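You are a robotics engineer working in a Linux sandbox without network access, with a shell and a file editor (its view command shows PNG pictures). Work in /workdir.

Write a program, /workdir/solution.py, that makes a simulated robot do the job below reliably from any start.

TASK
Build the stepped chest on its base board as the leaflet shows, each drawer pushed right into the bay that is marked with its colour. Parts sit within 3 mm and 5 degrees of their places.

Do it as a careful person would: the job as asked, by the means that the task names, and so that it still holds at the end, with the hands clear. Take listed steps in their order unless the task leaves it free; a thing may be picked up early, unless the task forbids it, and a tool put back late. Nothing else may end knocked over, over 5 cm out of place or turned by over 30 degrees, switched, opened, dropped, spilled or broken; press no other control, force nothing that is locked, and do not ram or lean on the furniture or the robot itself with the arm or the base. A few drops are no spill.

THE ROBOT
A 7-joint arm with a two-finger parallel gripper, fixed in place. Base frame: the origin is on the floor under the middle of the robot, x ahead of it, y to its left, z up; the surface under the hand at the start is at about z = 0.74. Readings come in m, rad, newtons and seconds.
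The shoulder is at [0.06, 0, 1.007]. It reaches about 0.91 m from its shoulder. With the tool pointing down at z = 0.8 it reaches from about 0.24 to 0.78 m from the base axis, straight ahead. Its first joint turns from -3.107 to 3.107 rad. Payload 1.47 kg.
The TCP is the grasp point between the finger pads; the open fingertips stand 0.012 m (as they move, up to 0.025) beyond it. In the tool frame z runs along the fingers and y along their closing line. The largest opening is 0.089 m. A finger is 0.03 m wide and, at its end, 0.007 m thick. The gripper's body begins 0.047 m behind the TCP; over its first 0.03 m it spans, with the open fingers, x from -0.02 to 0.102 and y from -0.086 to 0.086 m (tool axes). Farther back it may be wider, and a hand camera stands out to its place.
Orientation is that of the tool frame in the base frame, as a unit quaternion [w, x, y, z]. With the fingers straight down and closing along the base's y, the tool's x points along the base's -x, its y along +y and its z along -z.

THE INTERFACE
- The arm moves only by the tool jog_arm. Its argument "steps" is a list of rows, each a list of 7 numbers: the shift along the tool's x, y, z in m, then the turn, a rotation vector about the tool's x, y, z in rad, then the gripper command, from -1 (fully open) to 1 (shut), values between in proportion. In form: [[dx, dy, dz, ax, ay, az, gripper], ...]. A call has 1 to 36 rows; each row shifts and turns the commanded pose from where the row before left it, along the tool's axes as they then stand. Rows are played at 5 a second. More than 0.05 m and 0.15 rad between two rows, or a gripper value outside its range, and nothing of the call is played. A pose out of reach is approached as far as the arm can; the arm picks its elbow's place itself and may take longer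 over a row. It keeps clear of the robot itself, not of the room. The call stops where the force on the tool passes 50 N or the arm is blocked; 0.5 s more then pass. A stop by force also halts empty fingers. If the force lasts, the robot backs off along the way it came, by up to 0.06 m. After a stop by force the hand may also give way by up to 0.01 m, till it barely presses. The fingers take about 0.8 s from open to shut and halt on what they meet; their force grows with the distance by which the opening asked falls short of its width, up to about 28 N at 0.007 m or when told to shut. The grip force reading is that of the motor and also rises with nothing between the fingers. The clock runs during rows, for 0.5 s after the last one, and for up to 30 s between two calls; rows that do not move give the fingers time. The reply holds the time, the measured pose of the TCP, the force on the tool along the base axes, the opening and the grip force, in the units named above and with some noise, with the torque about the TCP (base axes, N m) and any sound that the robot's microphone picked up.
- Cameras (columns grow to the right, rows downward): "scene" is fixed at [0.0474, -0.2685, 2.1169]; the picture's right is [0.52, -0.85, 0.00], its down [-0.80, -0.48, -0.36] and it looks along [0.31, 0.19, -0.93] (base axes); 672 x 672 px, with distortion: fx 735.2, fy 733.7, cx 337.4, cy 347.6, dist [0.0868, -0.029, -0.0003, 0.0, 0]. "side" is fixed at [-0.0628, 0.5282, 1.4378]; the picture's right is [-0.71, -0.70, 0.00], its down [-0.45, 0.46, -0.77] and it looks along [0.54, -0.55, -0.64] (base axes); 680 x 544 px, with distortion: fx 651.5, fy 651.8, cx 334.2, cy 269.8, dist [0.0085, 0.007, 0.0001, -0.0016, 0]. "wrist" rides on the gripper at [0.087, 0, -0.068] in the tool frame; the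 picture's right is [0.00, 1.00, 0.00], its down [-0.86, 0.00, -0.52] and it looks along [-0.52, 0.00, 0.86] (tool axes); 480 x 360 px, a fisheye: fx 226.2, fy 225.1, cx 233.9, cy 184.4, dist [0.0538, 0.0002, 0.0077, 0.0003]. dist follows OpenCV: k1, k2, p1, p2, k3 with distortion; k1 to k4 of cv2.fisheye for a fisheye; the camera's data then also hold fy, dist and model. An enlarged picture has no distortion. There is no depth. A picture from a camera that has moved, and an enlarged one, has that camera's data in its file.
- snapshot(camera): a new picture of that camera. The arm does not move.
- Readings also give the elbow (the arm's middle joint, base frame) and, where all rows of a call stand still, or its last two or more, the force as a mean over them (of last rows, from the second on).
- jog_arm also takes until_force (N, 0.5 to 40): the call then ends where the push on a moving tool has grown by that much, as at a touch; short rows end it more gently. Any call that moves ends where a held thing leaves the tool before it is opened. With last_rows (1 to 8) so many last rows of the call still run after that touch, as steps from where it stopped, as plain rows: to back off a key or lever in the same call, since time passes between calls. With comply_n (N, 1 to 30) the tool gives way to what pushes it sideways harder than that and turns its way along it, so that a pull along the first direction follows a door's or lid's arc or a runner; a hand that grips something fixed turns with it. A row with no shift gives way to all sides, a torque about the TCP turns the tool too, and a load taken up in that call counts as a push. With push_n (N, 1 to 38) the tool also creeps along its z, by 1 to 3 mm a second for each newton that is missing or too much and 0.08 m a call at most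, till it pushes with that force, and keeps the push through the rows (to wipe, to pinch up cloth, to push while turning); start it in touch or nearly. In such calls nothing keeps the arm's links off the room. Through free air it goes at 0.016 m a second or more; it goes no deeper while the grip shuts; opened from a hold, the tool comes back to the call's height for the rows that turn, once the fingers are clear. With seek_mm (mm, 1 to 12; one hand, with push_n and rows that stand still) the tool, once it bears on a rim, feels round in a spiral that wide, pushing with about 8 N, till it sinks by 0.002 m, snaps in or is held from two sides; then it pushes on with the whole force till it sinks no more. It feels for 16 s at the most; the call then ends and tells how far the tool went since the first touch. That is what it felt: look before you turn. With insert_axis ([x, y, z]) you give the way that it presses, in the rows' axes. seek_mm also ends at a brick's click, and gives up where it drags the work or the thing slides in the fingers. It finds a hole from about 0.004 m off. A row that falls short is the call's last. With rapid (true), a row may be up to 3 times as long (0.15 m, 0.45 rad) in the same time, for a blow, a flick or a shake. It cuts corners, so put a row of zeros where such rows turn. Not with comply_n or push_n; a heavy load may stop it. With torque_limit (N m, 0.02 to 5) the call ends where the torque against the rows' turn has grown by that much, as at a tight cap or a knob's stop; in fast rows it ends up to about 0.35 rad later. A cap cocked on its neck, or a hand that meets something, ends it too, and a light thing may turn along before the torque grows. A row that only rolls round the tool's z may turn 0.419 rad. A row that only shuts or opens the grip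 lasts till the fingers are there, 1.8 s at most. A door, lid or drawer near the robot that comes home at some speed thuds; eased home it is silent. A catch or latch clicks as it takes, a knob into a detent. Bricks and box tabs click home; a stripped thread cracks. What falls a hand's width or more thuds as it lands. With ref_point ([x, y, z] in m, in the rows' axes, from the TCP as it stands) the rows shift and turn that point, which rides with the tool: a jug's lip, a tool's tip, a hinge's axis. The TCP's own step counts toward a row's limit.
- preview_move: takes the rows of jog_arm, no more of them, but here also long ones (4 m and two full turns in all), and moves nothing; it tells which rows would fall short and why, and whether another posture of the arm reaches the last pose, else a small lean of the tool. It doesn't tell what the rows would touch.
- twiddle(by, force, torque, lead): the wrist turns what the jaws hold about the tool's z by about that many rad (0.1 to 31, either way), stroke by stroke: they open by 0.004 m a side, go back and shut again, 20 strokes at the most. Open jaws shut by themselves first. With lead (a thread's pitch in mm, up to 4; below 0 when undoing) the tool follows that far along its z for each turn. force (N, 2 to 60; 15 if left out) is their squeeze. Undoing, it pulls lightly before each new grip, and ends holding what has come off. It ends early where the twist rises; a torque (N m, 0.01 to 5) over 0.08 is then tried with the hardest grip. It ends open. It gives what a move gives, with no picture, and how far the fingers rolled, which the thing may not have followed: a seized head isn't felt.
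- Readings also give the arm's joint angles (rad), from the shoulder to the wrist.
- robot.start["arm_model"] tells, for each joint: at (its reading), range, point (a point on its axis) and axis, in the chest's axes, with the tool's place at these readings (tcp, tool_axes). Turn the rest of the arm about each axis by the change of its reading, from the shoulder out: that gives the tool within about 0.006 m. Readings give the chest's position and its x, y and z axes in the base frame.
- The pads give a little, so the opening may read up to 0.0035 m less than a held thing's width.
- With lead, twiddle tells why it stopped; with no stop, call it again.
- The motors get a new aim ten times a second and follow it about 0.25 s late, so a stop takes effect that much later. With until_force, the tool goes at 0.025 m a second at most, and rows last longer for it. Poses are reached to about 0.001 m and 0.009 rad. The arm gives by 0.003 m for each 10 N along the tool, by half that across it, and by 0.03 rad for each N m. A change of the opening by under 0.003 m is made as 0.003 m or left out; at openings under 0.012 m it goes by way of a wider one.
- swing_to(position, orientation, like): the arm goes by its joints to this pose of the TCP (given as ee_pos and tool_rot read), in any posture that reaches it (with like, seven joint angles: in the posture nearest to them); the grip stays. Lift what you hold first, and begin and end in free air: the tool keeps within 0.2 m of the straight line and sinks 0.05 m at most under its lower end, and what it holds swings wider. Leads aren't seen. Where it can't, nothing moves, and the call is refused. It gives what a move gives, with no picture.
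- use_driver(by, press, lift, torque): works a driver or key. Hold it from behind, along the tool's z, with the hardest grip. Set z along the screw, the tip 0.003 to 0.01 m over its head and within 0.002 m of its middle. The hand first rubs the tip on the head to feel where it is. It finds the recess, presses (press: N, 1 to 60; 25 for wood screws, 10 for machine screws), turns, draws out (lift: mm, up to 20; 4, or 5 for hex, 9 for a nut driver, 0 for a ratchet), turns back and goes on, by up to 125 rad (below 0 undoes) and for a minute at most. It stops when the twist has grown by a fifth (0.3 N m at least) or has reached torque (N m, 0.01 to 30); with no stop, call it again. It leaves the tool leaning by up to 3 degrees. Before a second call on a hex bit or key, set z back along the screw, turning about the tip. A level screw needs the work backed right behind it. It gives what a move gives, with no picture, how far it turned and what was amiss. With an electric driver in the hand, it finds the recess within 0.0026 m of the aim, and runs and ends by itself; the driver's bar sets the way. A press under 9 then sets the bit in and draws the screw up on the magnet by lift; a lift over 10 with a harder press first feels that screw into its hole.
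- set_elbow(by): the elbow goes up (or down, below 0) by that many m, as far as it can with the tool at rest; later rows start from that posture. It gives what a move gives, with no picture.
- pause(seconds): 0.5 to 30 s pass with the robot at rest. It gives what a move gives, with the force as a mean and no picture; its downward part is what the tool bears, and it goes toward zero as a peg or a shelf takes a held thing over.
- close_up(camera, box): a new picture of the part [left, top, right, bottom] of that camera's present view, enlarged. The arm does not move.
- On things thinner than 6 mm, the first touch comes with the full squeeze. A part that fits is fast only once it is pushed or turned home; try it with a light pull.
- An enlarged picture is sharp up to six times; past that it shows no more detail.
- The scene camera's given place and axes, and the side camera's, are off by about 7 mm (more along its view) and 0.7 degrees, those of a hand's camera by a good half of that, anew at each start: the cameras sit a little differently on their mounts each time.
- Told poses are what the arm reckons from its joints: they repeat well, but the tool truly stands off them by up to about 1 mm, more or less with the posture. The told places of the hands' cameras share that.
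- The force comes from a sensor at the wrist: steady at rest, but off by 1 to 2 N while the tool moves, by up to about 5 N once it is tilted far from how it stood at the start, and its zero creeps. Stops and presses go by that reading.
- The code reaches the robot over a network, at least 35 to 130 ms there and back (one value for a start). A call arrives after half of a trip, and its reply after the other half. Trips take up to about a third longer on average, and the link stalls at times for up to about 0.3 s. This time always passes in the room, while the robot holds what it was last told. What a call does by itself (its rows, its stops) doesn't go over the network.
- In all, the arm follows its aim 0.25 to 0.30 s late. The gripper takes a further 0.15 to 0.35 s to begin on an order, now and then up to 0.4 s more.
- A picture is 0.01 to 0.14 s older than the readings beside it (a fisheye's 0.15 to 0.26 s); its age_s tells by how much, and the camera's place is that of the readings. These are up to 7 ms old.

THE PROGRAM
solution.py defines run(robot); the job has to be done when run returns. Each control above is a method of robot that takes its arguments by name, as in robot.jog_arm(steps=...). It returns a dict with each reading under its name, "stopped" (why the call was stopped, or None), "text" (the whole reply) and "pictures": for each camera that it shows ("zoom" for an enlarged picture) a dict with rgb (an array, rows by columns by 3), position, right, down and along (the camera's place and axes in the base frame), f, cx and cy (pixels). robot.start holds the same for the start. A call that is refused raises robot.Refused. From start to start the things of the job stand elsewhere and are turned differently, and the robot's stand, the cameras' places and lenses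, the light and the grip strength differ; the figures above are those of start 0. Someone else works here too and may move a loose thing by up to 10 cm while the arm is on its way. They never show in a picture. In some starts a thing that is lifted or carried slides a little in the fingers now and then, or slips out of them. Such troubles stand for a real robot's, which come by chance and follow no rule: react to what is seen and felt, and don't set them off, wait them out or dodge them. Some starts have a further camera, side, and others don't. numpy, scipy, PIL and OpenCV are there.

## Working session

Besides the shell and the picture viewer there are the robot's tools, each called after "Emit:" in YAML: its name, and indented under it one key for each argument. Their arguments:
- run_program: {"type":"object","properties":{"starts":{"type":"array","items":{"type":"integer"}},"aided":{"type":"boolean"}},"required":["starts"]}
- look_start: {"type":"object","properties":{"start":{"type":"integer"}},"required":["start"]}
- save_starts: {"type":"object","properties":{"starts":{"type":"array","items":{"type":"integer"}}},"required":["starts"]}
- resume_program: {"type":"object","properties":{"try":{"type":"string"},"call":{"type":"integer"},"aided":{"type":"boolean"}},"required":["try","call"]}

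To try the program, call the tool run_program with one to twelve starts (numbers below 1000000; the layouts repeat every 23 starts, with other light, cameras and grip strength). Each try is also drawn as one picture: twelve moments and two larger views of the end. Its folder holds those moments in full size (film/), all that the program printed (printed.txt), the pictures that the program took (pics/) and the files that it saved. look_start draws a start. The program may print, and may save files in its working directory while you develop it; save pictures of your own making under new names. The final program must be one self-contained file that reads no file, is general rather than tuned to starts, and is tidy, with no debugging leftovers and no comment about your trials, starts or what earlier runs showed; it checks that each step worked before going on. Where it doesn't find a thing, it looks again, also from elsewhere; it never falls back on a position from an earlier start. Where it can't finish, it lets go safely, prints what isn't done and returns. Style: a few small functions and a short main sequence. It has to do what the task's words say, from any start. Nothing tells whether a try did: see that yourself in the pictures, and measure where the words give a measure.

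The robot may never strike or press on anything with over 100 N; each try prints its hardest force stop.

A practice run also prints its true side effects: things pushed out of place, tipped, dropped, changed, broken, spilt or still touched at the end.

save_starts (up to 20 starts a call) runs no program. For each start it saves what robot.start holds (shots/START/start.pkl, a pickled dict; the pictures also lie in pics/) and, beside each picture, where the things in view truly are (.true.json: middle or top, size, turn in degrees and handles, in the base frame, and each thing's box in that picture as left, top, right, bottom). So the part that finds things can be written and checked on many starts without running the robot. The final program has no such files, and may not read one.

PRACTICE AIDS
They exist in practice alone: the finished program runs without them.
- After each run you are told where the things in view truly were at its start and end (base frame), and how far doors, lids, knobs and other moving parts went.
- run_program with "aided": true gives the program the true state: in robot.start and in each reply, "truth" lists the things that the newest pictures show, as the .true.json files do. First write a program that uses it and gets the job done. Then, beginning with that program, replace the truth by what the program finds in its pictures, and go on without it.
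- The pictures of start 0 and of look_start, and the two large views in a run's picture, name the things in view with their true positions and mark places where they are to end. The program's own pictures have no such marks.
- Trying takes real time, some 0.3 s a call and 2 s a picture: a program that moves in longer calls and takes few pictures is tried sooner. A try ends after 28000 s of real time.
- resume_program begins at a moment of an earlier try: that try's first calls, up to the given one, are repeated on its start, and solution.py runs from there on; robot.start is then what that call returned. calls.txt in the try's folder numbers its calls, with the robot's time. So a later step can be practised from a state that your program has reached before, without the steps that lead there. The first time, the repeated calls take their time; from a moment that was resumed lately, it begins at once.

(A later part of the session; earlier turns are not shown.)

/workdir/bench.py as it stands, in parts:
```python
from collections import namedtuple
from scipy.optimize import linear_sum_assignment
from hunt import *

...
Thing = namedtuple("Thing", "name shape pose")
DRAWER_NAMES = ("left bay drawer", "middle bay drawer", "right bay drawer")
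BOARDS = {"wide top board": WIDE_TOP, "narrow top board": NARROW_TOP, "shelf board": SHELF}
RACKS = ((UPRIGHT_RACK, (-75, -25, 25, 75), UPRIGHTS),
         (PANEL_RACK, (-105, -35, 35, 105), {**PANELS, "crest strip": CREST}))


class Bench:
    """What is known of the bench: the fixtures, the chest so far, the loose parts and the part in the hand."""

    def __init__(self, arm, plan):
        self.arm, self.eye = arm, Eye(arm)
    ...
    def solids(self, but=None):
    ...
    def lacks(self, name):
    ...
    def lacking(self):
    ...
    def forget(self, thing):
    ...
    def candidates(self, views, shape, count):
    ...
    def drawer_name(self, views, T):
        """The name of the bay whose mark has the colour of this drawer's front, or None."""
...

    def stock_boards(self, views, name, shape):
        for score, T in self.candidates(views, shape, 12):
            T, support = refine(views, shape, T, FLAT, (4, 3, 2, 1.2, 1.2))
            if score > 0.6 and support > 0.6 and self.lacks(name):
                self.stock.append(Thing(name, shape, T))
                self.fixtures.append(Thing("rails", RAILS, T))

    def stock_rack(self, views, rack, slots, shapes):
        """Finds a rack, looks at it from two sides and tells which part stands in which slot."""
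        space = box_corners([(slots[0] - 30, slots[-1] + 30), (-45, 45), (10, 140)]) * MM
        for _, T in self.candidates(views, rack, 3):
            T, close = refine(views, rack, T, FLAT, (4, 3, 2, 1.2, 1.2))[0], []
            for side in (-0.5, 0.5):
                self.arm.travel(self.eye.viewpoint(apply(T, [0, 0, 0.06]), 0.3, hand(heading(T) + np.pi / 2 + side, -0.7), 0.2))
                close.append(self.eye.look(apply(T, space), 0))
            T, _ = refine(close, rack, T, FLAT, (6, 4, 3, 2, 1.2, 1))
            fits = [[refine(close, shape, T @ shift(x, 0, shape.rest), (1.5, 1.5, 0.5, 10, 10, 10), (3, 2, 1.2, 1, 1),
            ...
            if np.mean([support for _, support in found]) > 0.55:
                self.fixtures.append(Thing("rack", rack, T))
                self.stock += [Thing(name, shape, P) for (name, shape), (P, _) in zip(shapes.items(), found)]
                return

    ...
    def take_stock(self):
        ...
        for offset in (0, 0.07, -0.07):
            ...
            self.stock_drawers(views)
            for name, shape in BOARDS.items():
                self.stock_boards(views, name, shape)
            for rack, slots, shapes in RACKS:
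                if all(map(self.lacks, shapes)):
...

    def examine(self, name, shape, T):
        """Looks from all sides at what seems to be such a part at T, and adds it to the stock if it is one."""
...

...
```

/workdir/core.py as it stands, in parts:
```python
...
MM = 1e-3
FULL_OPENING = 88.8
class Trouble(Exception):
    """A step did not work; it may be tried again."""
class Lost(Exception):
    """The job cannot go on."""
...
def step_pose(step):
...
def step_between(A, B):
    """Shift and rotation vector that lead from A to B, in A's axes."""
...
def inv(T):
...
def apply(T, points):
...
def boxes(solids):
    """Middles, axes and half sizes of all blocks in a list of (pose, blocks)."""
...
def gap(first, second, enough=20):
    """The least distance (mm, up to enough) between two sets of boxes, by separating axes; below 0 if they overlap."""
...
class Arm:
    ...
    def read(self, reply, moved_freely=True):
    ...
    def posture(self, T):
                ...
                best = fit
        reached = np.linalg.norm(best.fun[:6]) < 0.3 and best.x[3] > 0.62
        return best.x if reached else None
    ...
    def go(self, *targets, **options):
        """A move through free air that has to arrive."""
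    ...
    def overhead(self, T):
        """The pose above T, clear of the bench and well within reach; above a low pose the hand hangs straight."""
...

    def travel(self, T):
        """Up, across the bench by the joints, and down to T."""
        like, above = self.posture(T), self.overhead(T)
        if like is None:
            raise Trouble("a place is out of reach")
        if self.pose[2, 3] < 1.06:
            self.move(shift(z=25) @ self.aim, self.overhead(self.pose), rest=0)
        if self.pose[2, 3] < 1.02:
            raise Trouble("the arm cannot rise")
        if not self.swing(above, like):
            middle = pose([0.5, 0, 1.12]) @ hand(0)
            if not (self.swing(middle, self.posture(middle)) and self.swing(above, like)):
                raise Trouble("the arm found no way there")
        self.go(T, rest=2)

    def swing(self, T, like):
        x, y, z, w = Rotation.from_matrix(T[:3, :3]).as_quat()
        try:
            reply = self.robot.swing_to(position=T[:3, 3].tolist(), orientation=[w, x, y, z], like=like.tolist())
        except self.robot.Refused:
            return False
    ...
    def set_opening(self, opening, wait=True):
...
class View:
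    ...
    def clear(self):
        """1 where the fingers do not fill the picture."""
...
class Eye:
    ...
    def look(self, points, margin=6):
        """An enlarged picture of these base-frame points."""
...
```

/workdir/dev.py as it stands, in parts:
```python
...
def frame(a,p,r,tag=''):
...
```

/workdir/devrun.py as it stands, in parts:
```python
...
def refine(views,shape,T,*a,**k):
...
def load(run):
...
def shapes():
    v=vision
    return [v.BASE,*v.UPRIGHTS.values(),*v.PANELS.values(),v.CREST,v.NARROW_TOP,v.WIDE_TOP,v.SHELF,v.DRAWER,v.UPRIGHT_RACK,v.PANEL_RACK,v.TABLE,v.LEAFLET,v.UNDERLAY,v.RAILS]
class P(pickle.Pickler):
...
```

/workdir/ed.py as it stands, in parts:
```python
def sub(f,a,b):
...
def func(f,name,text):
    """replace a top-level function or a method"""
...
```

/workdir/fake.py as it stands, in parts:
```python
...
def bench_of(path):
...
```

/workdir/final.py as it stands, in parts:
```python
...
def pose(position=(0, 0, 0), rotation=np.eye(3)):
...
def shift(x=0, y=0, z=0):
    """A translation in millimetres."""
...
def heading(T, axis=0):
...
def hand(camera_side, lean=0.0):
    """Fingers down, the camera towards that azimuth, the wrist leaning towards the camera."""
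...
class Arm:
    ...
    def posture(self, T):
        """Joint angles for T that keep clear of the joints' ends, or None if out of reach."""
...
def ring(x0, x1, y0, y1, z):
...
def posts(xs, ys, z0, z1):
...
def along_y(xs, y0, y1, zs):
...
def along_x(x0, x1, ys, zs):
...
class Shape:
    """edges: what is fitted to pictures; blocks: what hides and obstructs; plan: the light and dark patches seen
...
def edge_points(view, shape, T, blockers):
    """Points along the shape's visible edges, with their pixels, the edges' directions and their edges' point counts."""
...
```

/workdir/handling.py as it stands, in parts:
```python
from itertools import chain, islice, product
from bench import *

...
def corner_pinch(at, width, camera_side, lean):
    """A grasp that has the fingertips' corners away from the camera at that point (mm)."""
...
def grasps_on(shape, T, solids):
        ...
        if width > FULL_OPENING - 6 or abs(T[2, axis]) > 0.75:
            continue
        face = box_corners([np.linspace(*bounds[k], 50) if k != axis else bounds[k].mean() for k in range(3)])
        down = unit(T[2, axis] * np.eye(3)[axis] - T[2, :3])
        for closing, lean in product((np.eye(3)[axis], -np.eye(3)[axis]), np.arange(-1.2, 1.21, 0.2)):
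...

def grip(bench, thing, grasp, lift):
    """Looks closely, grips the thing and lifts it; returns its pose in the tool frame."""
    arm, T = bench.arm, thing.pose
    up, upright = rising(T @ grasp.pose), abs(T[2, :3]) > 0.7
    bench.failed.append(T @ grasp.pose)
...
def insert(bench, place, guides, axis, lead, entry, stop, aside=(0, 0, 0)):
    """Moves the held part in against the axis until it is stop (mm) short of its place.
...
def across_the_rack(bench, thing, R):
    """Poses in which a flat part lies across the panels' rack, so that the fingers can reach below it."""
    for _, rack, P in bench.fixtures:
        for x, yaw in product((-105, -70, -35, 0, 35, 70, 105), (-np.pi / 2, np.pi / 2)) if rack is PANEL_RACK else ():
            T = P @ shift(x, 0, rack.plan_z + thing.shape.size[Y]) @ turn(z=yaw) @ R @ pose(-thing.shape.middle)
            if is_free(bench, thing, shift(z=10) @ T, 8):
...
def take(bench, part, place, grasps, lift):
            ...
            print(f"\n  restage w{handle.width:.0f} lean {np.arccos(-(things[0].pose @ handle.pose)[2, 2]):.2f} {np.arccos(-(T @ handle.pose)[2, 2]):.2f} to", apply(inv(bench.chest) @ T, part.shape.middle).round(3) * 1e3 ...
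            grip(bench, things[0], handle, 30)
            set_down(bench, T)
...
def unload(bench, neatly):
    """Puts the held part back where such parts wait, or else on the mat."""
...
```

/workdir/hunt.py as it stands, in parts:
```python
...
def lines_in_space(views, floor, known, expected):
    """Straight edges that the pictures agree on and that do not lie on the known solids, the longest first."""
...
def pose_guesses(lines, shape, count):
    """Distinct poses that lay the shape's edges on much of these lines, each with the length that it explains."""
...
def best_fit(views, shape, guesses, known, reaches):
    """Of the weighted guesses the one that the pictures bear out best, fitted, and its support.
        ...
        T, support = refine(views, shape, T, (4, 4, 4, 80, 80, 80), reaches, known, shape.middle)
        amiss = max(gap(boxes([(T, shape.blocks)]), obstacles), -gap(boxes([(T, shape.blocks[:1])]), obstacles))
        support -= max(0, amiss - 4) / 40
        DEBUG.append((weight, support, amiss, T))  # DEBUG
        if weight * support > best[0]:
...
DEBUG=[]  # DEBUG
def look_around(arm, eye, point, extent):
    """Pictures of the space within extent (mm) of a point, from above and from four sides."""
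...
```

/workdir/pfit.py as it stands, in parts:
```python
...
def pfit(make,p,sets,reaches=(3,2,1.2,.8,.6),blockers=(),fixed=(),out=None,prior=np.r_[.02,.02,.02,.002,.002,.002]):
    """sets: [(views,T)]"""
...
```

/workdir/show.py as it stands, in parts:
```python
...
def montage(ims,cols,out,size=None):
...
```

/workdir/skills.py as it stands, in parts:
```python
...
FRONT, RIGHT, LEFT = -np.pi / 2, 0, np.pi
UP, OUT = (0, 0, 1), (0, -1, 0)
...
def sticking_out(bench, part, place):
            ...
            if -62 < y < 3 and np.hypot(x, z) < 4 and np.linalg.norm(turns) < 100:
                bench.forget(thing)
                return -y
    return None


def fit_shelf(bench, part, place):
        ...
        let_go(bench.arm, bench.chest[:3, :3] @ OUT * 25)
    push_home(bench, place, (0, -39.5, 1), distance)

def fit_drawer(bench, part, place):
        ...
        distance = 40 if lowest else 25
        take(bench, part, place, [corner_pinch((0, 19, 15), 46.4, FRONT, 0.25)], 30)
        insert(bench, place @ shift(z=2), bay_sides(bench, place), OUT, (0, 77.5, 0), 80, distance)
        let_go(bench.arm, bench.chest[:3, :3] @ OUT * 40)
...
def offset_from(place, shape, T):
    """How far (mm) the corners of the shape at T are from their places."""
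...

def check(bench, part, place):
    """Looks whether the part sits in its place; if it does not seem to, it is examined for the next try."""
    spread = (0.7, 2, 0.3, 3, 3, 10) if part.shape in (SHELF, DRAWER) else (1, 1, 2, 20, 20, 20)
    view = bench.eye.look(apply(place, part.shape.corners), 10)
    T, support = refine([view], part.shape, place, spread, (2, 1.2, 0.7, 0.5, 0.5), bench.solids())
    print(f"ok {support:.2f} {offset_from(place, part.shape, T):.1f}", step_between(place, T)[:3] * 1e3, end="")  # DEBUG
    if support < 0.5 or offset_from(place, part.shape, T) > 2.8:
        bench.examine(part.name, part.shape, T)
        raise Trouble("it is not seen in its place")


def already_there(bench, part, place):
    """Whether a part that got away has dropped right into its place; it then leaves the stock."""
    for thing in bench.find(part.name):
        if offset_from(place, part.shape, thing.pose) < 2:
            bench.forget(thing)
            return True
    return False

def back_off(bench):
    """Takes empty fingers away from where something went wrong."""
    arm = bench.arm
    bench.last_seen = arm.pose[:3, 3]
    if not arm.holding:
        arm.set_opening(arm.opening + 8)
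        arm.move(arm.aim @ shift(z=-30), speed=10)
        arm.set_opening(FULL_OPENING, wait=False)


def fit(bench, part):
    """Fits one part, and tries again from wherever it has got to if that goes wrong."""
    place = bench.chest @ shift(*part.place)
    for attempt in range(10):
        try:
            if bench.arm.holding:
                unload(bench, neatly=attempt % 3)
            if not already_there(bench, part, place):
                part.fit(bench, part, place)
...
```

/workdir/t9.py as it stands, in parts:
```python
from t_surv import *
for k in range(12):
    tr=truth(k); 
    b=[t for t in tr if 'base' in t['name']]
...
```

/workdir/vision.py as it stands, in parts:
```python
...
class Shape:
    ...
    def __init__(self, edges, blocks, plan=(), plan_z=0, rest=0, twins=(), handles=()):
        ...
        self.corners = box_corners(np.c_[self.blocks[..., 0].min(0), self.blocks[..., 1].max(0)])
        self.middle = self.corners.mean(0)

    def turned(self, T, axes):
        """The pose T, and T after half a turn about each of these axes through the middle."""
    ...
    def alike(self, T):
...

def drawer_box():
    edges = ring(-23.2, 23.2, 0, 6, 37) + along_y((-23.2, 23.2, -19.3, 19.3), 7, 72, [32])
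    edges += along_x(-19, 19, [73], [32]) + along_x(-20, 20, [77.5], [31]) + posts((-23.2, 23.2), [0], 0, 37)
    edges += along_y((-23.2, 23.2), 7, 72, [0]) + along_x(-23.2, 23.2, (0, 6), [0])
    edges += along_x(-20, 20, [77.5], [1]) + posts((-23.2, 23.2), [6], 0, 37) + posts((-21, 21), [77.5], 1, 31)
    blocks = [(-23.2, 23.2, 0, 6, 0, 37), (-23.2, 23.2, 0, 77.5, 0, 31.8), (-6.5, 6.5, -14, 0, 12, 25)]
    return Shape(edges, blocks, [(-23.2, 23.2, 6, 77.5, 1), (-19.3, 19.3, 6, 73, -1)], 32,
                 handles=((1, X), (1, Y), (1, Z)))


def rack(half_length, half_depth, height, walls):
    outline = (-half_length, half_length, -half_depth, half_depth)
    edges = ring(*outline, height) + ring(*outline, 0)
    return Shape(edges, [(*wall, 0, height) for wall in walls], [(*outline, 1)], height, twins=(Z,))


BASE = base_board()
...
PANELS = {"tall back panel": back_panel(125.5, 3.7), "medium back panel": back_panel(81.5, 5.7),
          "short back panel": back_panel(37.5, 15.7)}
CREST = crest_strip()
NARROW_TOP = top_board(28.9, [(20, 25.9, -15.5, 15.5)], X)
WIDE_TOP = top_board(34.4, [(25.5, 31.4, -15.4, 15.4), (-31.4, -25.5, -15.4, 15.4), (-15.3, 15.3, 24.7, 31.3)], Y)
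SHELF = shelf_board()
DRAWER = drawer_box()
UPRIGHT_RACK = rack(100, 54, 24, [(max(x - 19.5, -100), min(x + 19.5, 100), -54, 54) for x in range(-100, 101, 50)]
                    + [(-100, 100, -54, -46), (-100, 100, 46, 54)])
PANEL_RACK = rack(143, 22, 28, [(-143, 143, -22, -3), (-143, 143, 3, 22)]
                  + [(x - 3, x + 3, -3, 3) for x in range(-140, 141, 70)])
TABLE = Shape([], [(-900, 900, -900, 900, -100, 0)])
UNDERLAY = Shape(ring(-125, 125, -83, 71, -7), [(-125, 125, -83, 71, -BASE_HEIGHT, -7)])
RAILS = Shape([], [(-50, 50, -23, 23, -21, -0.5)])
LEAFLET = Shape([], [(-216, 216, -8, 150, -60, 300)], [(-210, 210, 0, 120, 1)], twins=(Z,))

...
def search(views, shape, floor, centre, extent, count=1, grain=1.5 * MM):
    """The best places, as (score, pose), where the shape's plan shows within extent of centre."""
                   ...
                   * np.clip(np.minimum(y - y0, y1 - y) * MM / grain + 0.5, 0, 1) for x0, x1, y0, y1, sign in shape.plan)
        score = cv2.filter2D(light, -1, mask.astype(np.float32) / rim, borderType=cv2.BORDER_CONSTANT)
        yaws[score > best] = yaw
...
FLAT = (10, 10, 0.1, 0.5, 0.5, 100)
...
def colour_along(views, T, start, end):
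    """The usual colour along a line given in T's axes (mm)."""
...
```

View /workdir/m0.png

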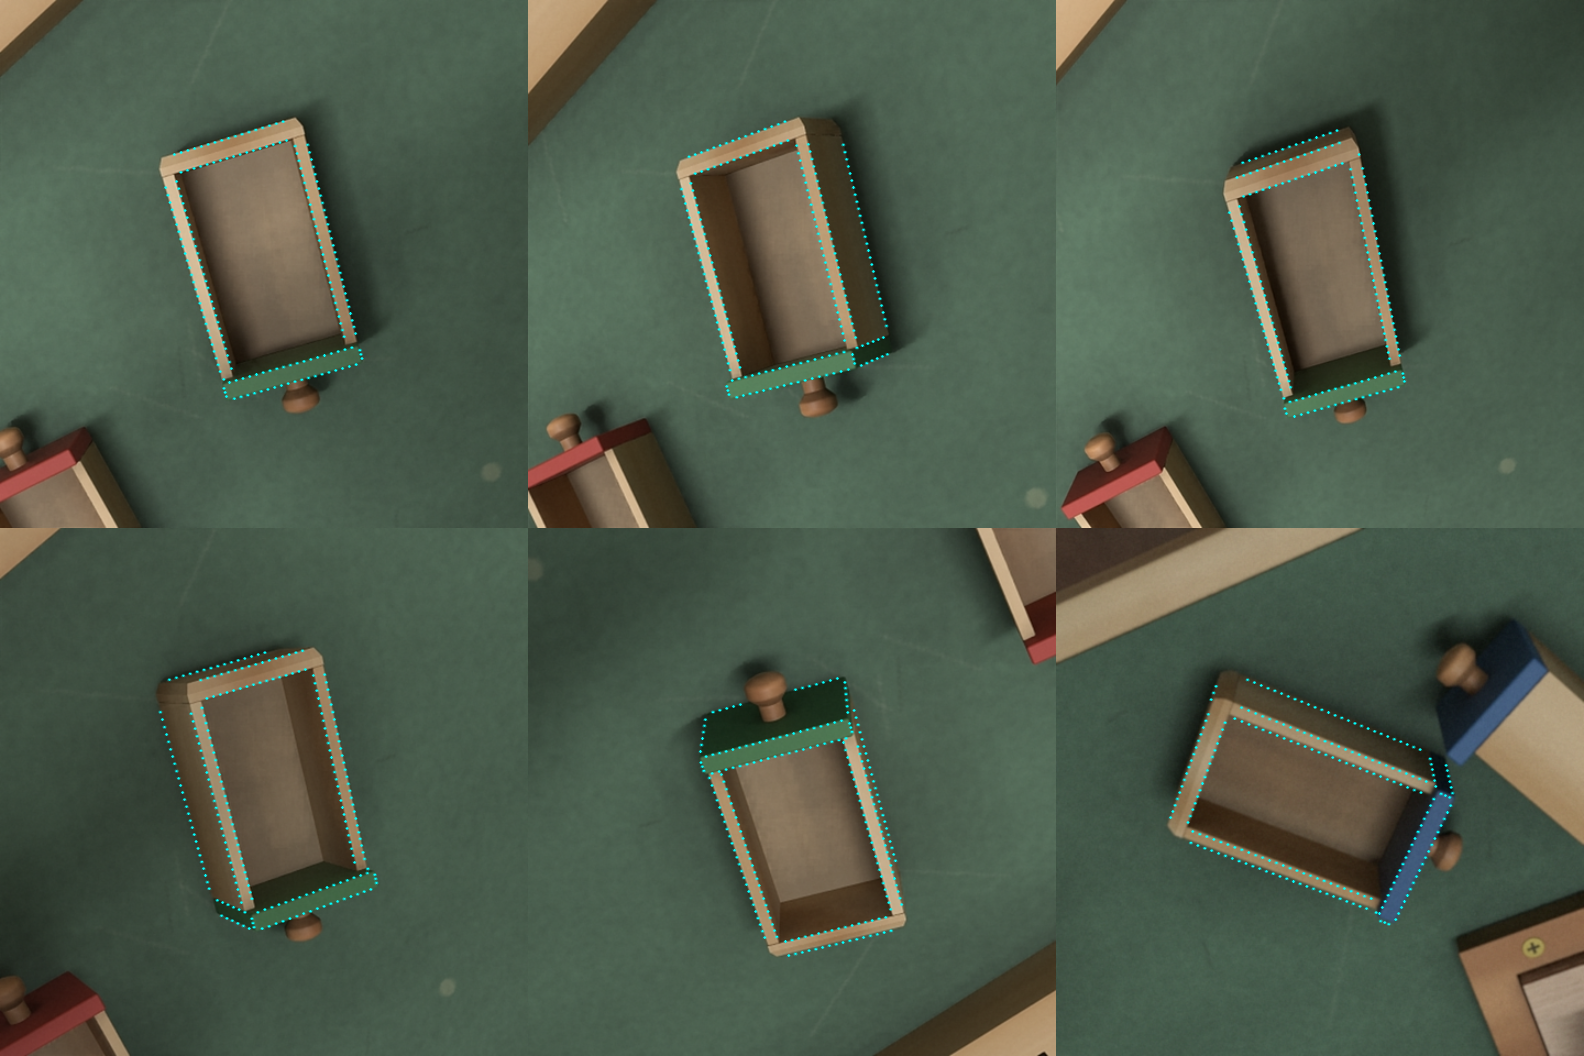

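```bash
cd /workdir; cat > t21.py <<'E'
from pfit import *
L,V,X_=devrun.load('026_start5');b=fake.bench_of('026_start5/cpx')
R=[f.pose for f in b.fixtures if f.name=='rails']
def make(l,o,i,h,f):
    return Shape(ring(-l,l,i,o,h)+ring(-l,l,-o,-i,h)+along_x(-l,l,(-o,o),[0])+along_y((-l,l),-i,i,[f]),[(-l,l,i,o,0,h),(-l,l,-o,-i,0,h),(-l,l,-o,o,0,f)])
for k,l,vs,d in ((1,136,X_[7][2]+X_[14][2],(-5.5,-1)),(4,125,X_[9][2]+X_[16][2],(0,4))):
    T=R[k].copy();T[2,3]=b.floor;T=T@shift(*d)
    p,Ts=pfit(make,dict(l=l,o=22,i=14,h=20,f=6),[(vs,T)],(3,3,2,1.2,.8),fixed=('h',),prior=np.r_[.02,.02,5,5,5,.002]);print([(inv(Ts[0])@P)[:2,3].round(4)*1e3 for P in R[k-1:k+2]])
sets=[]
for run in ('026_start5','026_start6','026_start0'):
    L,V,_=devrun.load(run)
    ex=[l for l in L if l['shape'] is DRAWER and len(l['ids'])>=4 and l['sup']>.74 and l['T'][2,2]>.99 and l['T'][2,3]<.745]
    sets+=[([V[i] for i in l['ids']],l['T']) for l in ex[:2]]
    sets+=[([V[l['ids'][0]]],l['T']) for l in L if l['shape'] is DRAWER and l['who'] in('grip',) and l['sup']>.85][:3]
    sets+=[([V[l['ids'][0]]],l['T']) for l in L if l['shape'] is DRAWER and l['who'] in('fitted',) and l['sup']>.95][:12:4]
print(len(sets))
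def make(fw,ft,fh,bw,iw,bh,ln,bk,ch,cb,fl,fb):
    e=ring(-fw,fw,0,ft,fh)+along_y((-bw,bw),ft+1,72,[bh])+along_y((-iw,iw),ft+1,72,[bh])+along_x(-iw,iw,[bk],[bh])+along_x(-20,20,[ln],[ch,cb])+posts((-fw,fw),(0,ft),fb,fh)+along_y((-bw,bw),ft+1,72,[0])+along_x(-fw,fw,[0],[fb])
    return Shape(e,[(-fw,fw,0,ft,0,fh),(-bw,bw,0,75,0,bh),(-21,21,0,ln,cb,ch),(-6.5,6.5,-14,0,12,25)])
pfit(make,dict(fw=23.2,ft=6,fh=37,bw=23.2,iw=19.5,bh=31,ln=78,bk=73,ch=29.5,cb=1.5,fl=3,fb=0),sets,(1.5,1.2,.8,.6),fixed=('fl',),out=[10,11,13,14,15,0],prior=np.r_[.1,.1,.3,.05,.05,.02])
E
python3 t21.py
```

```text
{'l': 135.09, 'o': 23.95, 'i': 16.19, 'h': 20.0, 'f': 10.42}
weak []
[array([-98.2,  -0.2]), array([ 5.5, -0. ]), array([98.5,  0.1])]
{'l': 125.13, 'o': 20.15, 'i': 12.4, 'h': 20.0, 'f': 10.62}
weak [([[125, -20, 20], [125, -12, 20]], 0.18), ([[125, -12, 20], [-125, -12, 20]], 0.22), ([[-125, -12, 20], [-125, -20, 20]], 0.12), ([[-125, -20, 0], [125, -20, 0]], 0.42), ([[-125, 20, 0], [125, 20, 0]], 0.34)]
[array([85. , -3.8]), array([-0.1, -3.9]), array([-85.1,  -3.9])]
18
{'fw': 23.28, 'ft': 5.77, 'fh': 36.82, 'bw': 23.36, 'iw': 19.51, 'bh': 30.89, 'ln': 78.47, 'bk': 72.79, 'ch': 29.43, 'cb': 2.43, 'fl': 3.0, 'fb': 0.21}
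weak [([[23, 6, 0], [23, 6, 37]], 0.62)]
```

View /workdir/m0.png

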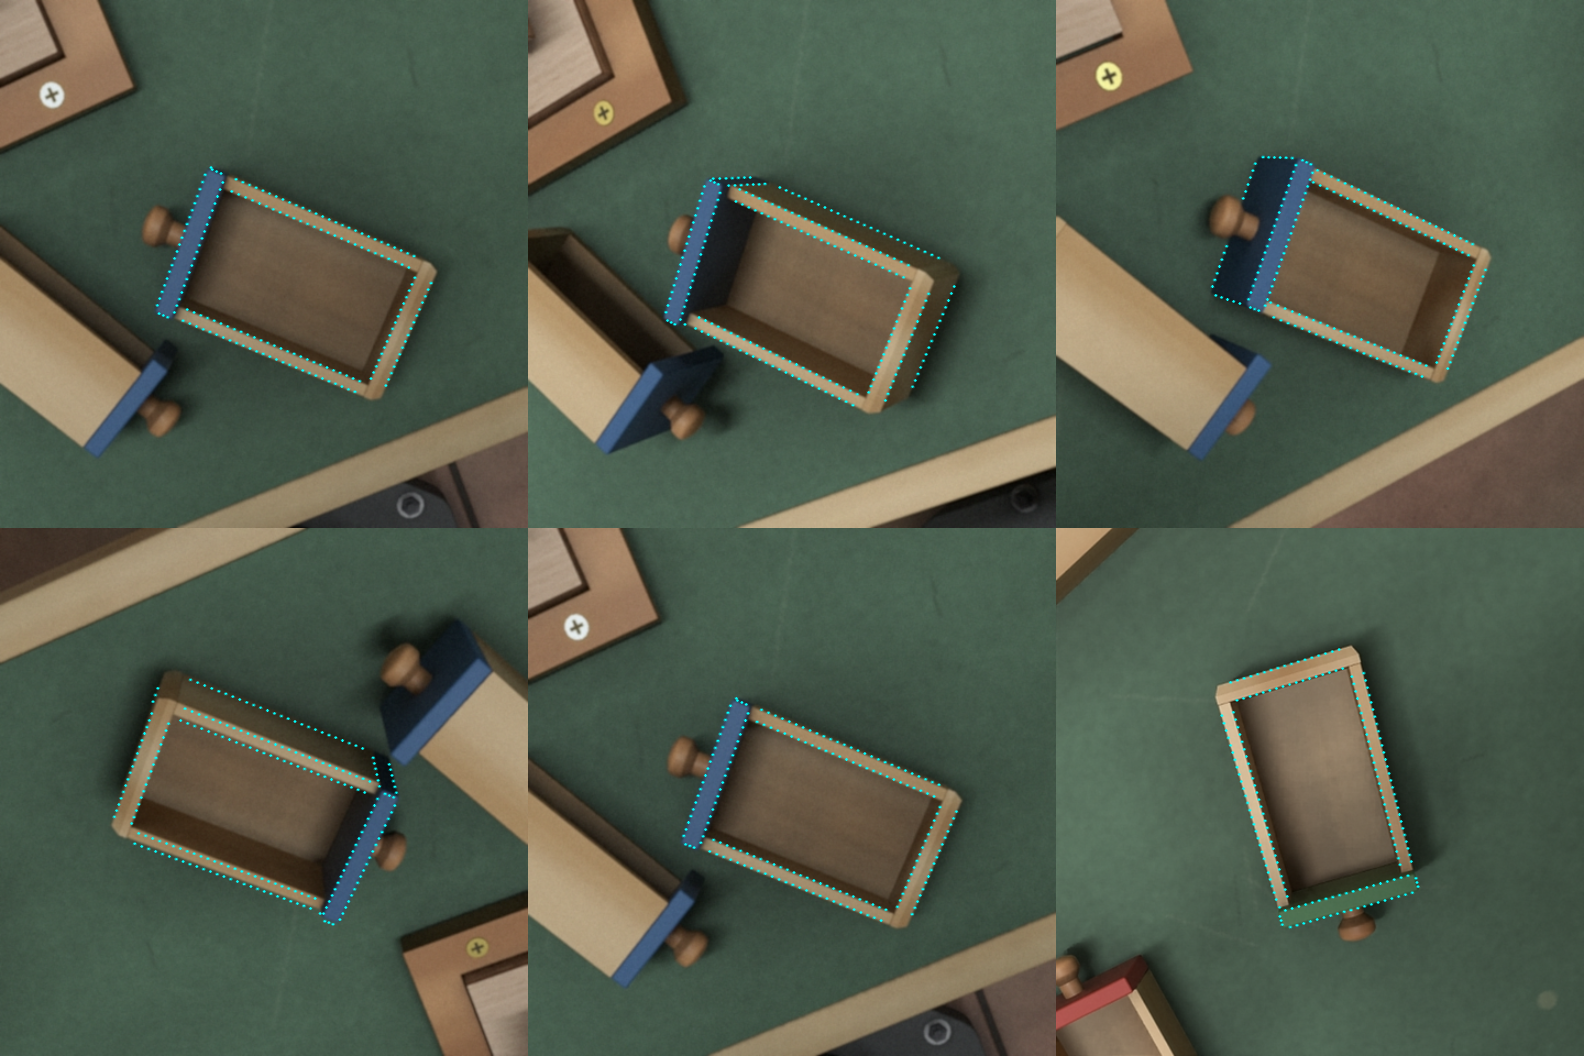

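```bash
cd /workdir; cat > t22.py <<'E'
import devrun,fake
from skills import *
b=fake.bench_of('026_start0/cpx')
for x in (.31,.33,.35,.37,.39,.42):
    print(x,[ (lambda q:None if q is None else q[[1,3,5]].round(2).tolist())(b.arm.posture(pose([x,0,z])@hand(np.pi,.25))) for z in (.78,.83)])
E
python3 t22.py; cat runs/026*/trace.txt | grep -v 'fall short' | awk '{for(i=1;i<=NF;i++) if($i ~ /^q-?[0-9]/){print $(i+3), $3}}' | sort -rn | awk '{k=int($1*20)/20; c[k]++; w[k]=$2} END{for(k in c) if(k>2.55) print k,c[k],w[k]}' | sort -n
```

```text
0.31 [[-0.85, 3.09, 0.7], [-1.32, 3.09, 1.17]]
0.33 [[-0.75, 3.01, 0.62], [-1.31, 3.01, 1.19]]
0.35 [[-0.6, 2.95, 0.5], [-1.31, 2.94, 1.21]]
0.37 [[-0.56, 2.88, 0.48], [-1.25, 2.87, 1.18]]
0.39 [[-0.57, 2.81, 0.5], [-1.07, 2.81, 1.02]]
0.42 [[-0.35, 2.74, 0.31], [-0.81, 2.72, 0.79]]
2.6 73 fit_drawer/insert/glide
2.65 57 fit_drawer/insert/settle
2.7 83 fit/fit_drawer/push_home
2.75 120 fit_drawer/insert/dropping
2.8 70 fit_drawer/insert/dropping
2.85 55 fit/back_off/set_opening
2.9 68 fit_drawer/insert/dropping
2.95 30 fit/back_off/set_opening
3 10 insert/carry/dropping
3.05 3 run/fit/back_off
3.15 84 fit/back_off/set_opening
```

```bash
cd /workdir; cp -r core.py vision.py hunt.py bench.py handling.py skills.py /tmp/ ; python3 - <<'E'
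from ed import *
sub('core.py','best.x[3] > 0.62','0.62 < best.x[3] < 3')
func('core.py','travel','''
    def travel(self, T):
        """Up, across the bench by the joints, and down to T, warily among the things on the bench."""
        like, above = self.posture(T), self.overhead(T)
        if like is None:
            raise Trouble("a place is out of reach")
        if self.pose[2, 3] < 1.06:
            self.move(shift(z=25) @ self.aim, self.overhead(self.pose), rest=0)
        if self.pose[2, 3] < 1.02:
            raise Trouble("the arm cannot rise")
        if not self.swing(above, like):
            middle = pose([0.5, 0, 1.12]) @ hand(0)
            if not (self.swing(middle, self.posture(middle)) and self.swing(above, like)):
                raise Trouble("the arm found no way there")
        if T[2, 3] < 0.92:
            self.go(above @ step_pose(step_between(above, T) * (above[2, 3] - 0.92) / (above[2, 3] - T[2, 3])), rest=0)
            self.go(T, rest=2, until_force=12)
        else:
            self.go(T, rest=2)
''')
func('vision.py','drawer_box','''
def drawer_box():
    edges = ring(-23.3, 23.3, 0, 5.8, 36.9) + posts((-23.3, 23.3), (0, 5.8), 0, 36.9) + along_x(-23.3, 23.3, (0, 5.8), [0])
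    edges += along_y((-23.3, 23.3, -19.5, 19.5), 7, 72, [31]) + along_y((-23.3, 23.3), 7, 72, [0])
    edges += along_x(-19.5, 19.5, [72.8], [31]) + along_x(-20, 20, [78.3], (2, 29.3)) + posts((-21.3, 21.3), [78.3], 2, 29.3)
    blocks = [(-23.3, 23.3, 0, 5.8, 0, 36.9), (-23.3, 23.3, 0, 75, 0, 31), (-21.3, 21.3, 0, 78.3, 2, 29.3), (-6.5, 6.5, -14, 0, 12, 25)]
    return Shape(edges, blocks, [(-23.3, 23.3, 6, 78, 1), (-19.5, 19.5, 6, 72.8, -1)], 31,
                 handles=((1, X), (2, Y), (1, Z)))


def rails(half):
    ridges = [(-half, half, y, y + 8) for y in (-24, 16)]
    edges = ring(*ridges[0], 20) + ring(*ridges[1], 20) + ring(-half, half, -24, 24, 0)
    blocks = [(*ridge, 0, 20) for ridge in ridges] + [(-half, half, -24, 24, 0, 10)]
    return Shape(edges, blocks, [(-half, half, -24, 24, 1)], 20, twins=(Z,))
''')
sub('vision.py','RAILS = Shape([], [(-50, 50, -23, 23, -21, -0.5)])\n','')
sub('vision.py','TABLE = Shape(','TOP_RAILS, SHELF_RAILS = rails(135), rails(125)\nTABLE = Shape(')
sub('vision.py','mask.astype(np.float32) / rim','np.minimum(mask, 1).astype(np.float32) / rim')
sub('vision.py','''        self.middle = self.corners.mean(0)
''','''        self.middle, extent = self.corners.mean(0), np.ptp(self.corners, axis=0)
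        self.core = (self.middle[:, None] + np.outer(np.maximum(extent / 2 - 9.5 * MM, MM), (-1, 1)))[None]
''')
sub('hunt.py','''        amiss = max(gap(boxes([(T, shape.blocks)]), obstacles), -gap(boxes([(T, shape.blocks[:1])]), obstacles))
        support -= max(0, amiss - 4) / 40
        DEBUG.append((weight, support, amiss, T))''','''        floating, sunk = gap(boxes([(T, shape.blocks)]), obstacles), -gap(boxes([(T, shape.core)]), obstacles)
        support -= max(0, floating - 3) / 25 + max(0, sunk - 0.5) / 12
        DEBUG.append((weight, support, (floating, sunk), T))''')
sub('devrun.py','v.UNDERLAY,v.RAILS]','v.UNDERLAY,v.TOP_RAILS,v.SHELF_RAILS]')
sub('bench.py','''BOARDS = {"wide top board": WIDE_TOP, "narrow top board": NARROW_TOP, "shelf board": SHELF}
''','''RAILS = ((TOP_RAILS, {"wide top board": WIDE_TOP, "narrow top board": NARROW_TOP}), (SHELF_RAILS, {"shelf board": SHELF}))
''')
sub('bench.py','''         (PANEL_RACK, (-105, -35, 35, 105), {**PANELS, "crest strip": CREST}))
''','''         (PANEL_RACK, (-105, -35, 35, 105), {**PANELS, "crest strip": CREST}))


def rests_on(holder, thing):
    """Whether the thing's middle is over that rack or those rails."""
    return (abs(apply(inv(holder.pose) @ thing.pose, thing.shape.middle)[:2]) < holder.shape.size[:2] * MM).all()
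''')
func('bench.py','stock_boards','''
    def stock_rails(self, views, rails, shapes):
        """Finds the boards of these kinds, and from the outer ones the rails that they lie on."""
        for name, shape in shapes.items():
            for score, T in self.candidates(views, shape, 12):
                T, support = refine(views, shape, T, FLAT, (4, 3, 2, 1.2, 1.2))
                if score > 0.6 and support > 0.6 and self.lacks(name):
                    self.stock.append(Thing(name, shape, T))
        if not any(map(self.lacks, shapes)):
            poses = [thing.pose for thing in self.stock if thing.name in shapes]
            poses.sort(key=lambda T: T[:3, 3] @ poses_axis)
''')
s=open('bench.py').read()
s=s.replace('''            poses = [thing.pose for thing in self.stock if thing.name in shapes]
            poses.sort(key=lambda T: T[:3, 3] @ poses_axis)
''','''            first, *others = [thing.pose for thing in self.stock if thing.name in shapes]
            along = [0] + [(inv(first) @ T)[0, 3] / MM for T in others]
            self.fixtures.append(Thing("holder", rails, first @ shift((min(along) + max(along)) / 2, 0, -20.3)))
''').replace('Thing("rack", rack, T)','Thing("holder", rack, T)').replace('''            for name, shape in BOARDS.items():
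                self.stock_boards(views, name, shape)
''','''            for rails, shapes in RAILS:
                if any(map(self.lacks, shapes)):
                    self.stock_rails(views, rails, shapes)
''')
s=s[:s.index('    def examine')]+'''    def examine(self, name, shape, T, least=0.6):
        """Looks from all sides at what seems to be such a part at T, and adds it to the stock if it is one."""
        views = look_around(self.arm, self.eye, apply(T, shape.middle), np.ptp(apply(T, shape.corners), axis=0) / MM / 2 + 10)
        guesses = [(1, P) for P in shape.turned(T, (X, Y, Z))]
        DEBUG.clear()  # DEBUG
        T, support = best_fit(views, shape, guesses, self.solids(), (3, 2, 1.2, 0.8, 0.8))
        print("exam", *[f"{entry[1]:.2f}" for entry in DEBUG], *[] if T is None else [apply(inv(self.chest) @ T, shape.middle).round(3) * 1e3, T[2, :3].round(2).tolist()], end=" ")  # DEBUG
        if support > least and shape is DRAWER:
            seen = self.drawer_name(views, T)
            name, support = seen or name, support - 0.2 * (seen is None)
        if support > least and self.lacks(name):
            self.stock.insert(0, Thing(name, shape, T))

    def follow(self, holder):
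        """Looks for a rack or rails that have been moved, and moves what is known to be on them along."""
        _, shape, old = holder
        riders = [thing for thing in self.stock if rests_on(holder, thing)]
        outlines = [apply(inv(old) @ thing.pose, thing.shape.corners)[:, :2] / MM for thing in riders]
        plan = shape.plan + [(*np.c_[corners.min(0), corners.max(0)].flat, 1) for corners in outlines]
        laden = Shape([], [(-170, 170, -60, 60, 0, 1)], plan, shape.plan_z)
        views, best = look_around(self.arm, self.eye, old[:3, 3], (240, 240, 25)), (0.6, None)
        for _, T in search(views, laden, self.floor, old[:2, 3], 0.3, 4):
            move = max(shape.alike(T), key=lambda P: np.trace(inv(old) @ P)) @ inv(old)
            blockers = [(move @ thing.pose, thing.shape.blocks) for thing in riders]
            T, support = refine(views, shape, move @ old, FLAT, (6, 4, 3, 2, 1.2, 1), blockers)
            print(f"follow {support:.2f}", (T - old)[:2, 3] * 1e3, end=" ")  # DEBUG
            if support > best[0] and np.linalg.norm((T - old)[:2, 3]) < 0.14:
                best = support, T @ inv(old)
        if best[1] is not None:
            for things in (self.stock, self.homes, self.fixtures):
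                things[:] = [thing._replace(pose=best[1] @ thing.pose) if thing is holder or things is not self.fixtures
                             and rests_on(holder, thing) else thing for thing in things]

    def is_gone(self, views, thing):
        return refine(views, thing.shape, thing.pose, (1, 1, 0.5, 5, 5, 8), (2, 1.5, 1.2), self.solids(thing))[1] < 0.55

    def hunt(self, point, least):
        """Looks round a point: notes what has gone from there and looks for all the parts that are lacking."""
        views = look_around(self.arm, self.eye, np.array([*point[:2], self.floor + 0.02]), (140, 140, 25))
        if len(views) < 3:
            return
        column = boxes([(pose(point), np.array([[[-0.1, 0.1], [-0.1, 0.1], [-1, 1]]]))])

        def near(things):
            return [thing for thing in things if gap(boxes([(thing.pose, thing.shape.blocks)]), column) < 0]
        for holder in near(self.fixtures):
            if holder.name == "holder" and self.is_gone(views, holder):
                self.follow(holder)
        for thing in near(self.stock):
            if self.is_gone(views, thing):
                print("gone", thing.name, end=" ")  # DEBUG
                self.forget(thing)
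        expected = np.concatenate([apply(T, shape.edges) for _, shape, T in self.fixtures + self.built + self.stock])
        lines = lines_in_space(views, self.floor, self.solids(), expected)
        import devrun; devrun.EXTRA.append((self.lacking(), point, views, self.fixtures + self.built + self.stock))  # DEBUG
        for name, shape in self.lacking().items():
            guesses = [(length ** 0.3, T) for length, T in pose_guesses(lines, shape, 20)]
            T, support = best_fit(views, shape, guesses, self.solids(), (4, 2.5, 1.5, 1.2))
            print(f"hunt{len(devrun.EXTRA) - 1} {support:.2f}", end=" ")  # DEBUG
            if support > 0.6:
                self.examine(name, shape, T, least)

    def find(self, name):
        """The loose parts of that name. Any part that is lacking is first looked for where the hand last was,
        then all over the bench, and then once more with less doubt."""
        grid = [apply(self.chest, [x, y, 0]) for x in (-0.4, -0.2, 0, 0.2, 0.4) for y in (-0.13, 0.05, 0.23)]
        points = [self.last_seen] + sorted(grid, key=lambda point: np.linalg.norm(point - self.last_seen))
        for least, point in product((0.78, 0.6), points):
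            if self.lacking():
                self.hunt(point, least)
        if self.lacking():
            raise Lost(f"the {' and the '.join(self.lacking())} could not be found")
        return [thing for thing in self.stock if thing.name == name]
'''
s=s.replace('from collections import namedtuple\n','from collections import namedtuple\nfrom itertools import chain, islice, product\n')
open('bench.py','w').write(s)
sub('handling.py','from itertools import chain, islice, product\n','')
sub('handling.py','''    for _, rack, P in bench.fixtures:
        if rack in (UPRIGHT_RACK, PANEL_RACK) and (abs(apply(inv(P), corners.mean(0))[:2]) < rack.size[:2] * MM).all():
            sunk, (x, y) = rack.plan_z -''','''    for rack in bench.fixtures:
        if rack.shape in (UPRIGHT_RACK, PANEL_RACK) and abs(up[Z]) > 0.9 and rests_on(rack, Thing(name, shape, T)):
            sunk, (x, y) = rack.shape.plan_z -''')
func('skills.py','check','''
def check(bench, part, place):
    """Looks whether the part sits in its place; if it does not seem to, it is examined for the next try."""
    spread = (0.7, 0.5, 0.3, 3, 3, 10) if part.shape in (SHELF, DRAWER) else (1, 1, 2, 20, 20, 20)
    view = bench.eye.look(apply(place, part.shape.corners), 10)
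    T, support = refine([view], part.shape, place, spread, (2, 1.2, 0.7, 0.7), bench.solids())
    print(f"ok {support:.2f} {offset_from(place, part.shape, T):.1f}", end="")  # DEBUG
    if part.shape is DRAWER:
        differences = np.linalg.norm(bench.marks - colour_along([view], place, (-20, 0, 8), (20, 0, 8)), axis=1)
        print("", differences.round(), end="")  # DEBUG
        seen = DRAWER_NAMES[differences.argmin()] == part.name
    else:
        seen = support > 0.5 and offset_from(place, part.shape, T) < 3
    if not seen:
        bench.examine(part.name, part.shape, T)
        raise Trouble("it is not seen in its place")
''')
func('skills.py','push_home','''
def push_home(bench, part, place, face, distance):
    """Pushes a part's point face (mm) to its place with the edges of the fingertips."""
    arm, out = bench.arm, bench.chest[:3, :3] @ OUT
    pusher = place @ corner_pinch(face, 20, FRONT, 0.25).pose
    start = shift(*out * (distance + 22)) @ pusher
    if arm.pose[2, 3] > 1.02:
        arm.set_opening(20, wait=False)
        arm.travel(start)
    arm.go(start, speed=15, rest=0)
    arm.set_opening(20)
    for force in (6, 8):
        arm.move(pusher, speed=3, until_force=force, rest=2)
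        left = (arm.pose - pusher)[:3, 3] @ out / MM
        print(f"push {left:.1f}", *[np.round(arm.reply["force"])] * bool(arm.reply["stopped"]), end=" ")  # DEBUG
        if left < 2.5:
            break
    arm.go(shift(*out * (30 + max(left, 0))) @ pusher, speed=10, rest=0)
    arm.set_opening(70)
    if left > 3:
        bench.stock.insert(0, Thing(part.name, part.shape, shift(*out * left) @ place))
        raise Trouble("it does not slide home")
''')
s=open('skills.py').read().replace('push_home(bench, place, (0','push_home(bench, part, place, (0').replace('46.4, FRONT','46.6, FRONT').replace('(0, 77.5, 0), 80','(0, 78, 0), 80');open('skills.py','w').write(s)
E
cat > t23.py <<'E'
import devrun,fake
from skills import *
from t_surv import montage
L,V,X_=devrun.load('026_start2');b=fake.bench_of('026_start2/cp6')
import bench as B
views=X_[0][2]+X_[1][2]
B.look_around=lambda *a:X_[0][2]
h=[f for f in b.fixtures if f.shape is PANEL_RACK][0]
print('gone',refine(X_[0][2], h.shape, h.pose, (1, 1, 0.5, 5, 5, 8), (2, 1.5, 1.2), b.solids(h))[1])
b.follow(h);print([(t.name,t.pose[:2,3]*1e3) for t in b.stock if t.shape in(CREST,PANELS['short back panel'])])
print([b.is_gone(X_[0][2],t) for t in b.stock if t.shape in(CREST,PANELS['short back panel'])])
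L,V,X_=devrun.load('026_start5');b=fake.bench_of('026_start5/cpx')
R=[f.pose for f in b.fixtures if f.name=='rails']
T=R[4].copy();T[2,3]=b.floor
print(refine(X_[9][2]+X_[16][2],SHELF_RAILS,T,FLAT,(2,1.2,.8))[1])
E
python3 t23.py
```

```text
Traceback (most recent call last):
  File "/workdir/t23.py", line 9, in <module>
    print('gone',refine(X_[0][2], h.shape, h.pose, (1, 1, 0.5, 5, 5, 8), (2, 1.5, 1.2), b.solids(h))[1])
                 ~~~~~~^^^^^^^^^^^^^^^^^^^^^^^^^^^^^^^^^^^^^^^^^^^^^^^^^^^^^^^^^^^^^^^^^^^^^^^^^^^^^
  File "/workdir/devrun.py", line 11, in refine
    if len(views)<=2 or sys._getframe(2).f_code.co_name=='examine':
                        ~~~~~~~~~~~~~^^^
ValueError: call stack is not deep enough
```

```bash
cd /workdir; python3 - <<'E'
from ed import *
sub('devrun.py',"sys._getframe(2).f_code.co_name=='examine'","'examine' in [f.name for f in traceback.extract_stack(limit=3)]")
s=open('handling.py').read()
s=s.replace('''def grip(bench, thing, grasp, lift):
    """Looks closely, grips the thing and lifts it; returns its pose in the tool frame."""
    arm, T = bench.arm, thing.pose
''','''def grip(bench, thing, T, grasp, lift):
    """Looks closely at the thing, which lies at T, grips it and lifts it."""
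    arm = bench.arm
''').replace('''    bench.forget(thing)
    if support < 0.45:
        raise Trouble("it is not where it was")
''','''    if support < 0.5:
        raise Trouble("it is not where it was")
    bench.forget(thing)
''').replace('''                    bench.forget(thing)
                    return grip(bench, thing._replace(pose=T), grasp, lift)''','''                    return grip(bench, thing, T, grasp, lift)''').replace('grip(bench, things[0], handle, 30)','grip(bench, things[0], things[0].pose, handle, 30)')
open('handling.py','w').write(s)
func('skills.py','back_off','''
def back_off(bench):
    """After a mishap: puts down what is still held, or takes the empty fingers away and looks round there."""
    arm = bench.arm
    bench.last_seen = arm.pose[:3, 3]
    if arm.holding:
        return unload(bench, neatly=arm.dice.random() < 0.7)
    arm.set_opening(arm.opening + 8)
    arm.move(arm.aim @ shift(z=-30), speed=10, until_force=10)
    arm.set_opening(FULL_OPENING, wait=False)
    bench.hunt(bench.last_seen, SURE)
''')
sub('skills.py','''            if bench.arm.holding:
                unload(bench, neatly=attempt % 3)
''','''            if attempt:
                back_off(bench)
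''')
sub('skills.py','''  # DEBUG
            back_off(bench)
''','''  # DEBUG
            continue
''')
sub('skills.py','range(10):\n        try','range(12):\n        try')
sub('bench.py','product((0.78, 0.6), points)','product((SURE, LIKELY), points)')
sub('bench.py','least=0.6)','least=LIKELY)')
sub('bench.py','''            if support > 0.6:
                self.examine''','''            if support > LIKELY:
                self.examine''')
sub('bench.py','DRAWER_NAMES = (','SURE, LIKELY = 0.78, 0.6\nDRAWER_NAMES = (')
E
python3 t23.py; cat > t24.py <<'E'
import devrun,fake,collections
from skills import *
D=collections.defaultdict(list)
for run in ('026_start5','026_start6','026_start1','026_start3','026_start0'):
    L,V,X_=devrun.load(run)
    for lack,point,views,things in X_[:8]:
        column = boxes([(pose(point), np.array([[[-0.1, 0.1], [-0.1, 0.1], [-1, 1]]]))])
        b=fake.bench_of(run+'/cp0');b.fixtures=[t for t in things if t.name!='rails'];b.stock=[]
        for t in b.fixtures[4:]:
            if gap(boxes([(t.pose, t.shape.blocks)]), column) < 0 and (t.name=='rack' or np.linalg.norm((t.pose-b.chest)[:2,3])>.12):
                D[t.name].append(round(refine(views, t.shape, t.pose, (1, 1, 0.5, 5, 5, 8), (2, 1.5, 1.2), b.solids(t))[1],2))
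for k,v in D.items(): print(k,sorted(v))
E
python3 t24.py
```

```text
gone 0.9541262513756961
follow 0.92 [-1.1  0.1] follow 0.53 [-2.9 18.8] follow 0.54 [  0.8 -19.3] follow 0.49 [-4.8 38.4] [('short back panel', array([ 628.3, -306.2])), ('crest strip', array([ 633.5, -376.8]))]
[True, False]
0.8896257843793371
rack [0.97, 0.98, 0.99, 1.0]
left bay drawer [0.97, 0.97]
right bay drawer [0.85, 0.86, 0.98]
shelf board [0.79, 0.83]
middle bay drawer [0.87, 0.88, 0.91, 0.96]
wide top board [0.92]
```

```bash
cd /workdir; cat > t25.py <<'E'
from pfit import *
L,V,X_=devrun.load('026_start2');b=fake.bench_of('026_start2/cp6')
t=[t for t in b.stock if t.name=='short back panel'][0];print(t.pose[:3,3]*1e3,heading(t.pose))
ims=[]
l=[l for l in L if 36 in l['ids']][0]
for v,T,z,c in [(V[36],l['T0'],1,0),(V[36],l['T'],1,0)]+[(v,t.pose,3,1) for v in X_[0][2][:4]]:
    im=cv2.resize(v.rgb,None,fx=z,fy=z,interpolation=cv2.INTER_CUBIC);px=(edge_points(v,t.shape,T,b.solids(t))[1]+.5)*z-.5
    for q in px: cv2.circle(im,tuple((q*16).astype(int)),12,(0,255,255),-1,cv2.LINE_AA,4)
    if c: m=np.clip(px.mean(0).astype(int),240,1200);im=im[m[1]-240:m[1]+240,m[0]-240:m[0]+240]
    ims.append(im)
montage(ims,3,'m0.png')
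E
python3 t25.py; head -3 runs/026_start2/dbg.txt | cut -c1-200
```

```text
[ 629.3 -306.2  755.6] -1.4795127846226401
  rack 0.90 0.93 0.78 0.88  rack 0.86 0.76 0.79 0.81  lacks [] spots 30
cp0@46
tall end  0.83 c11h0 held 0.83 ok 0.75 0.6 [ 0.   0.  -0.3] cp1@69 v16
```

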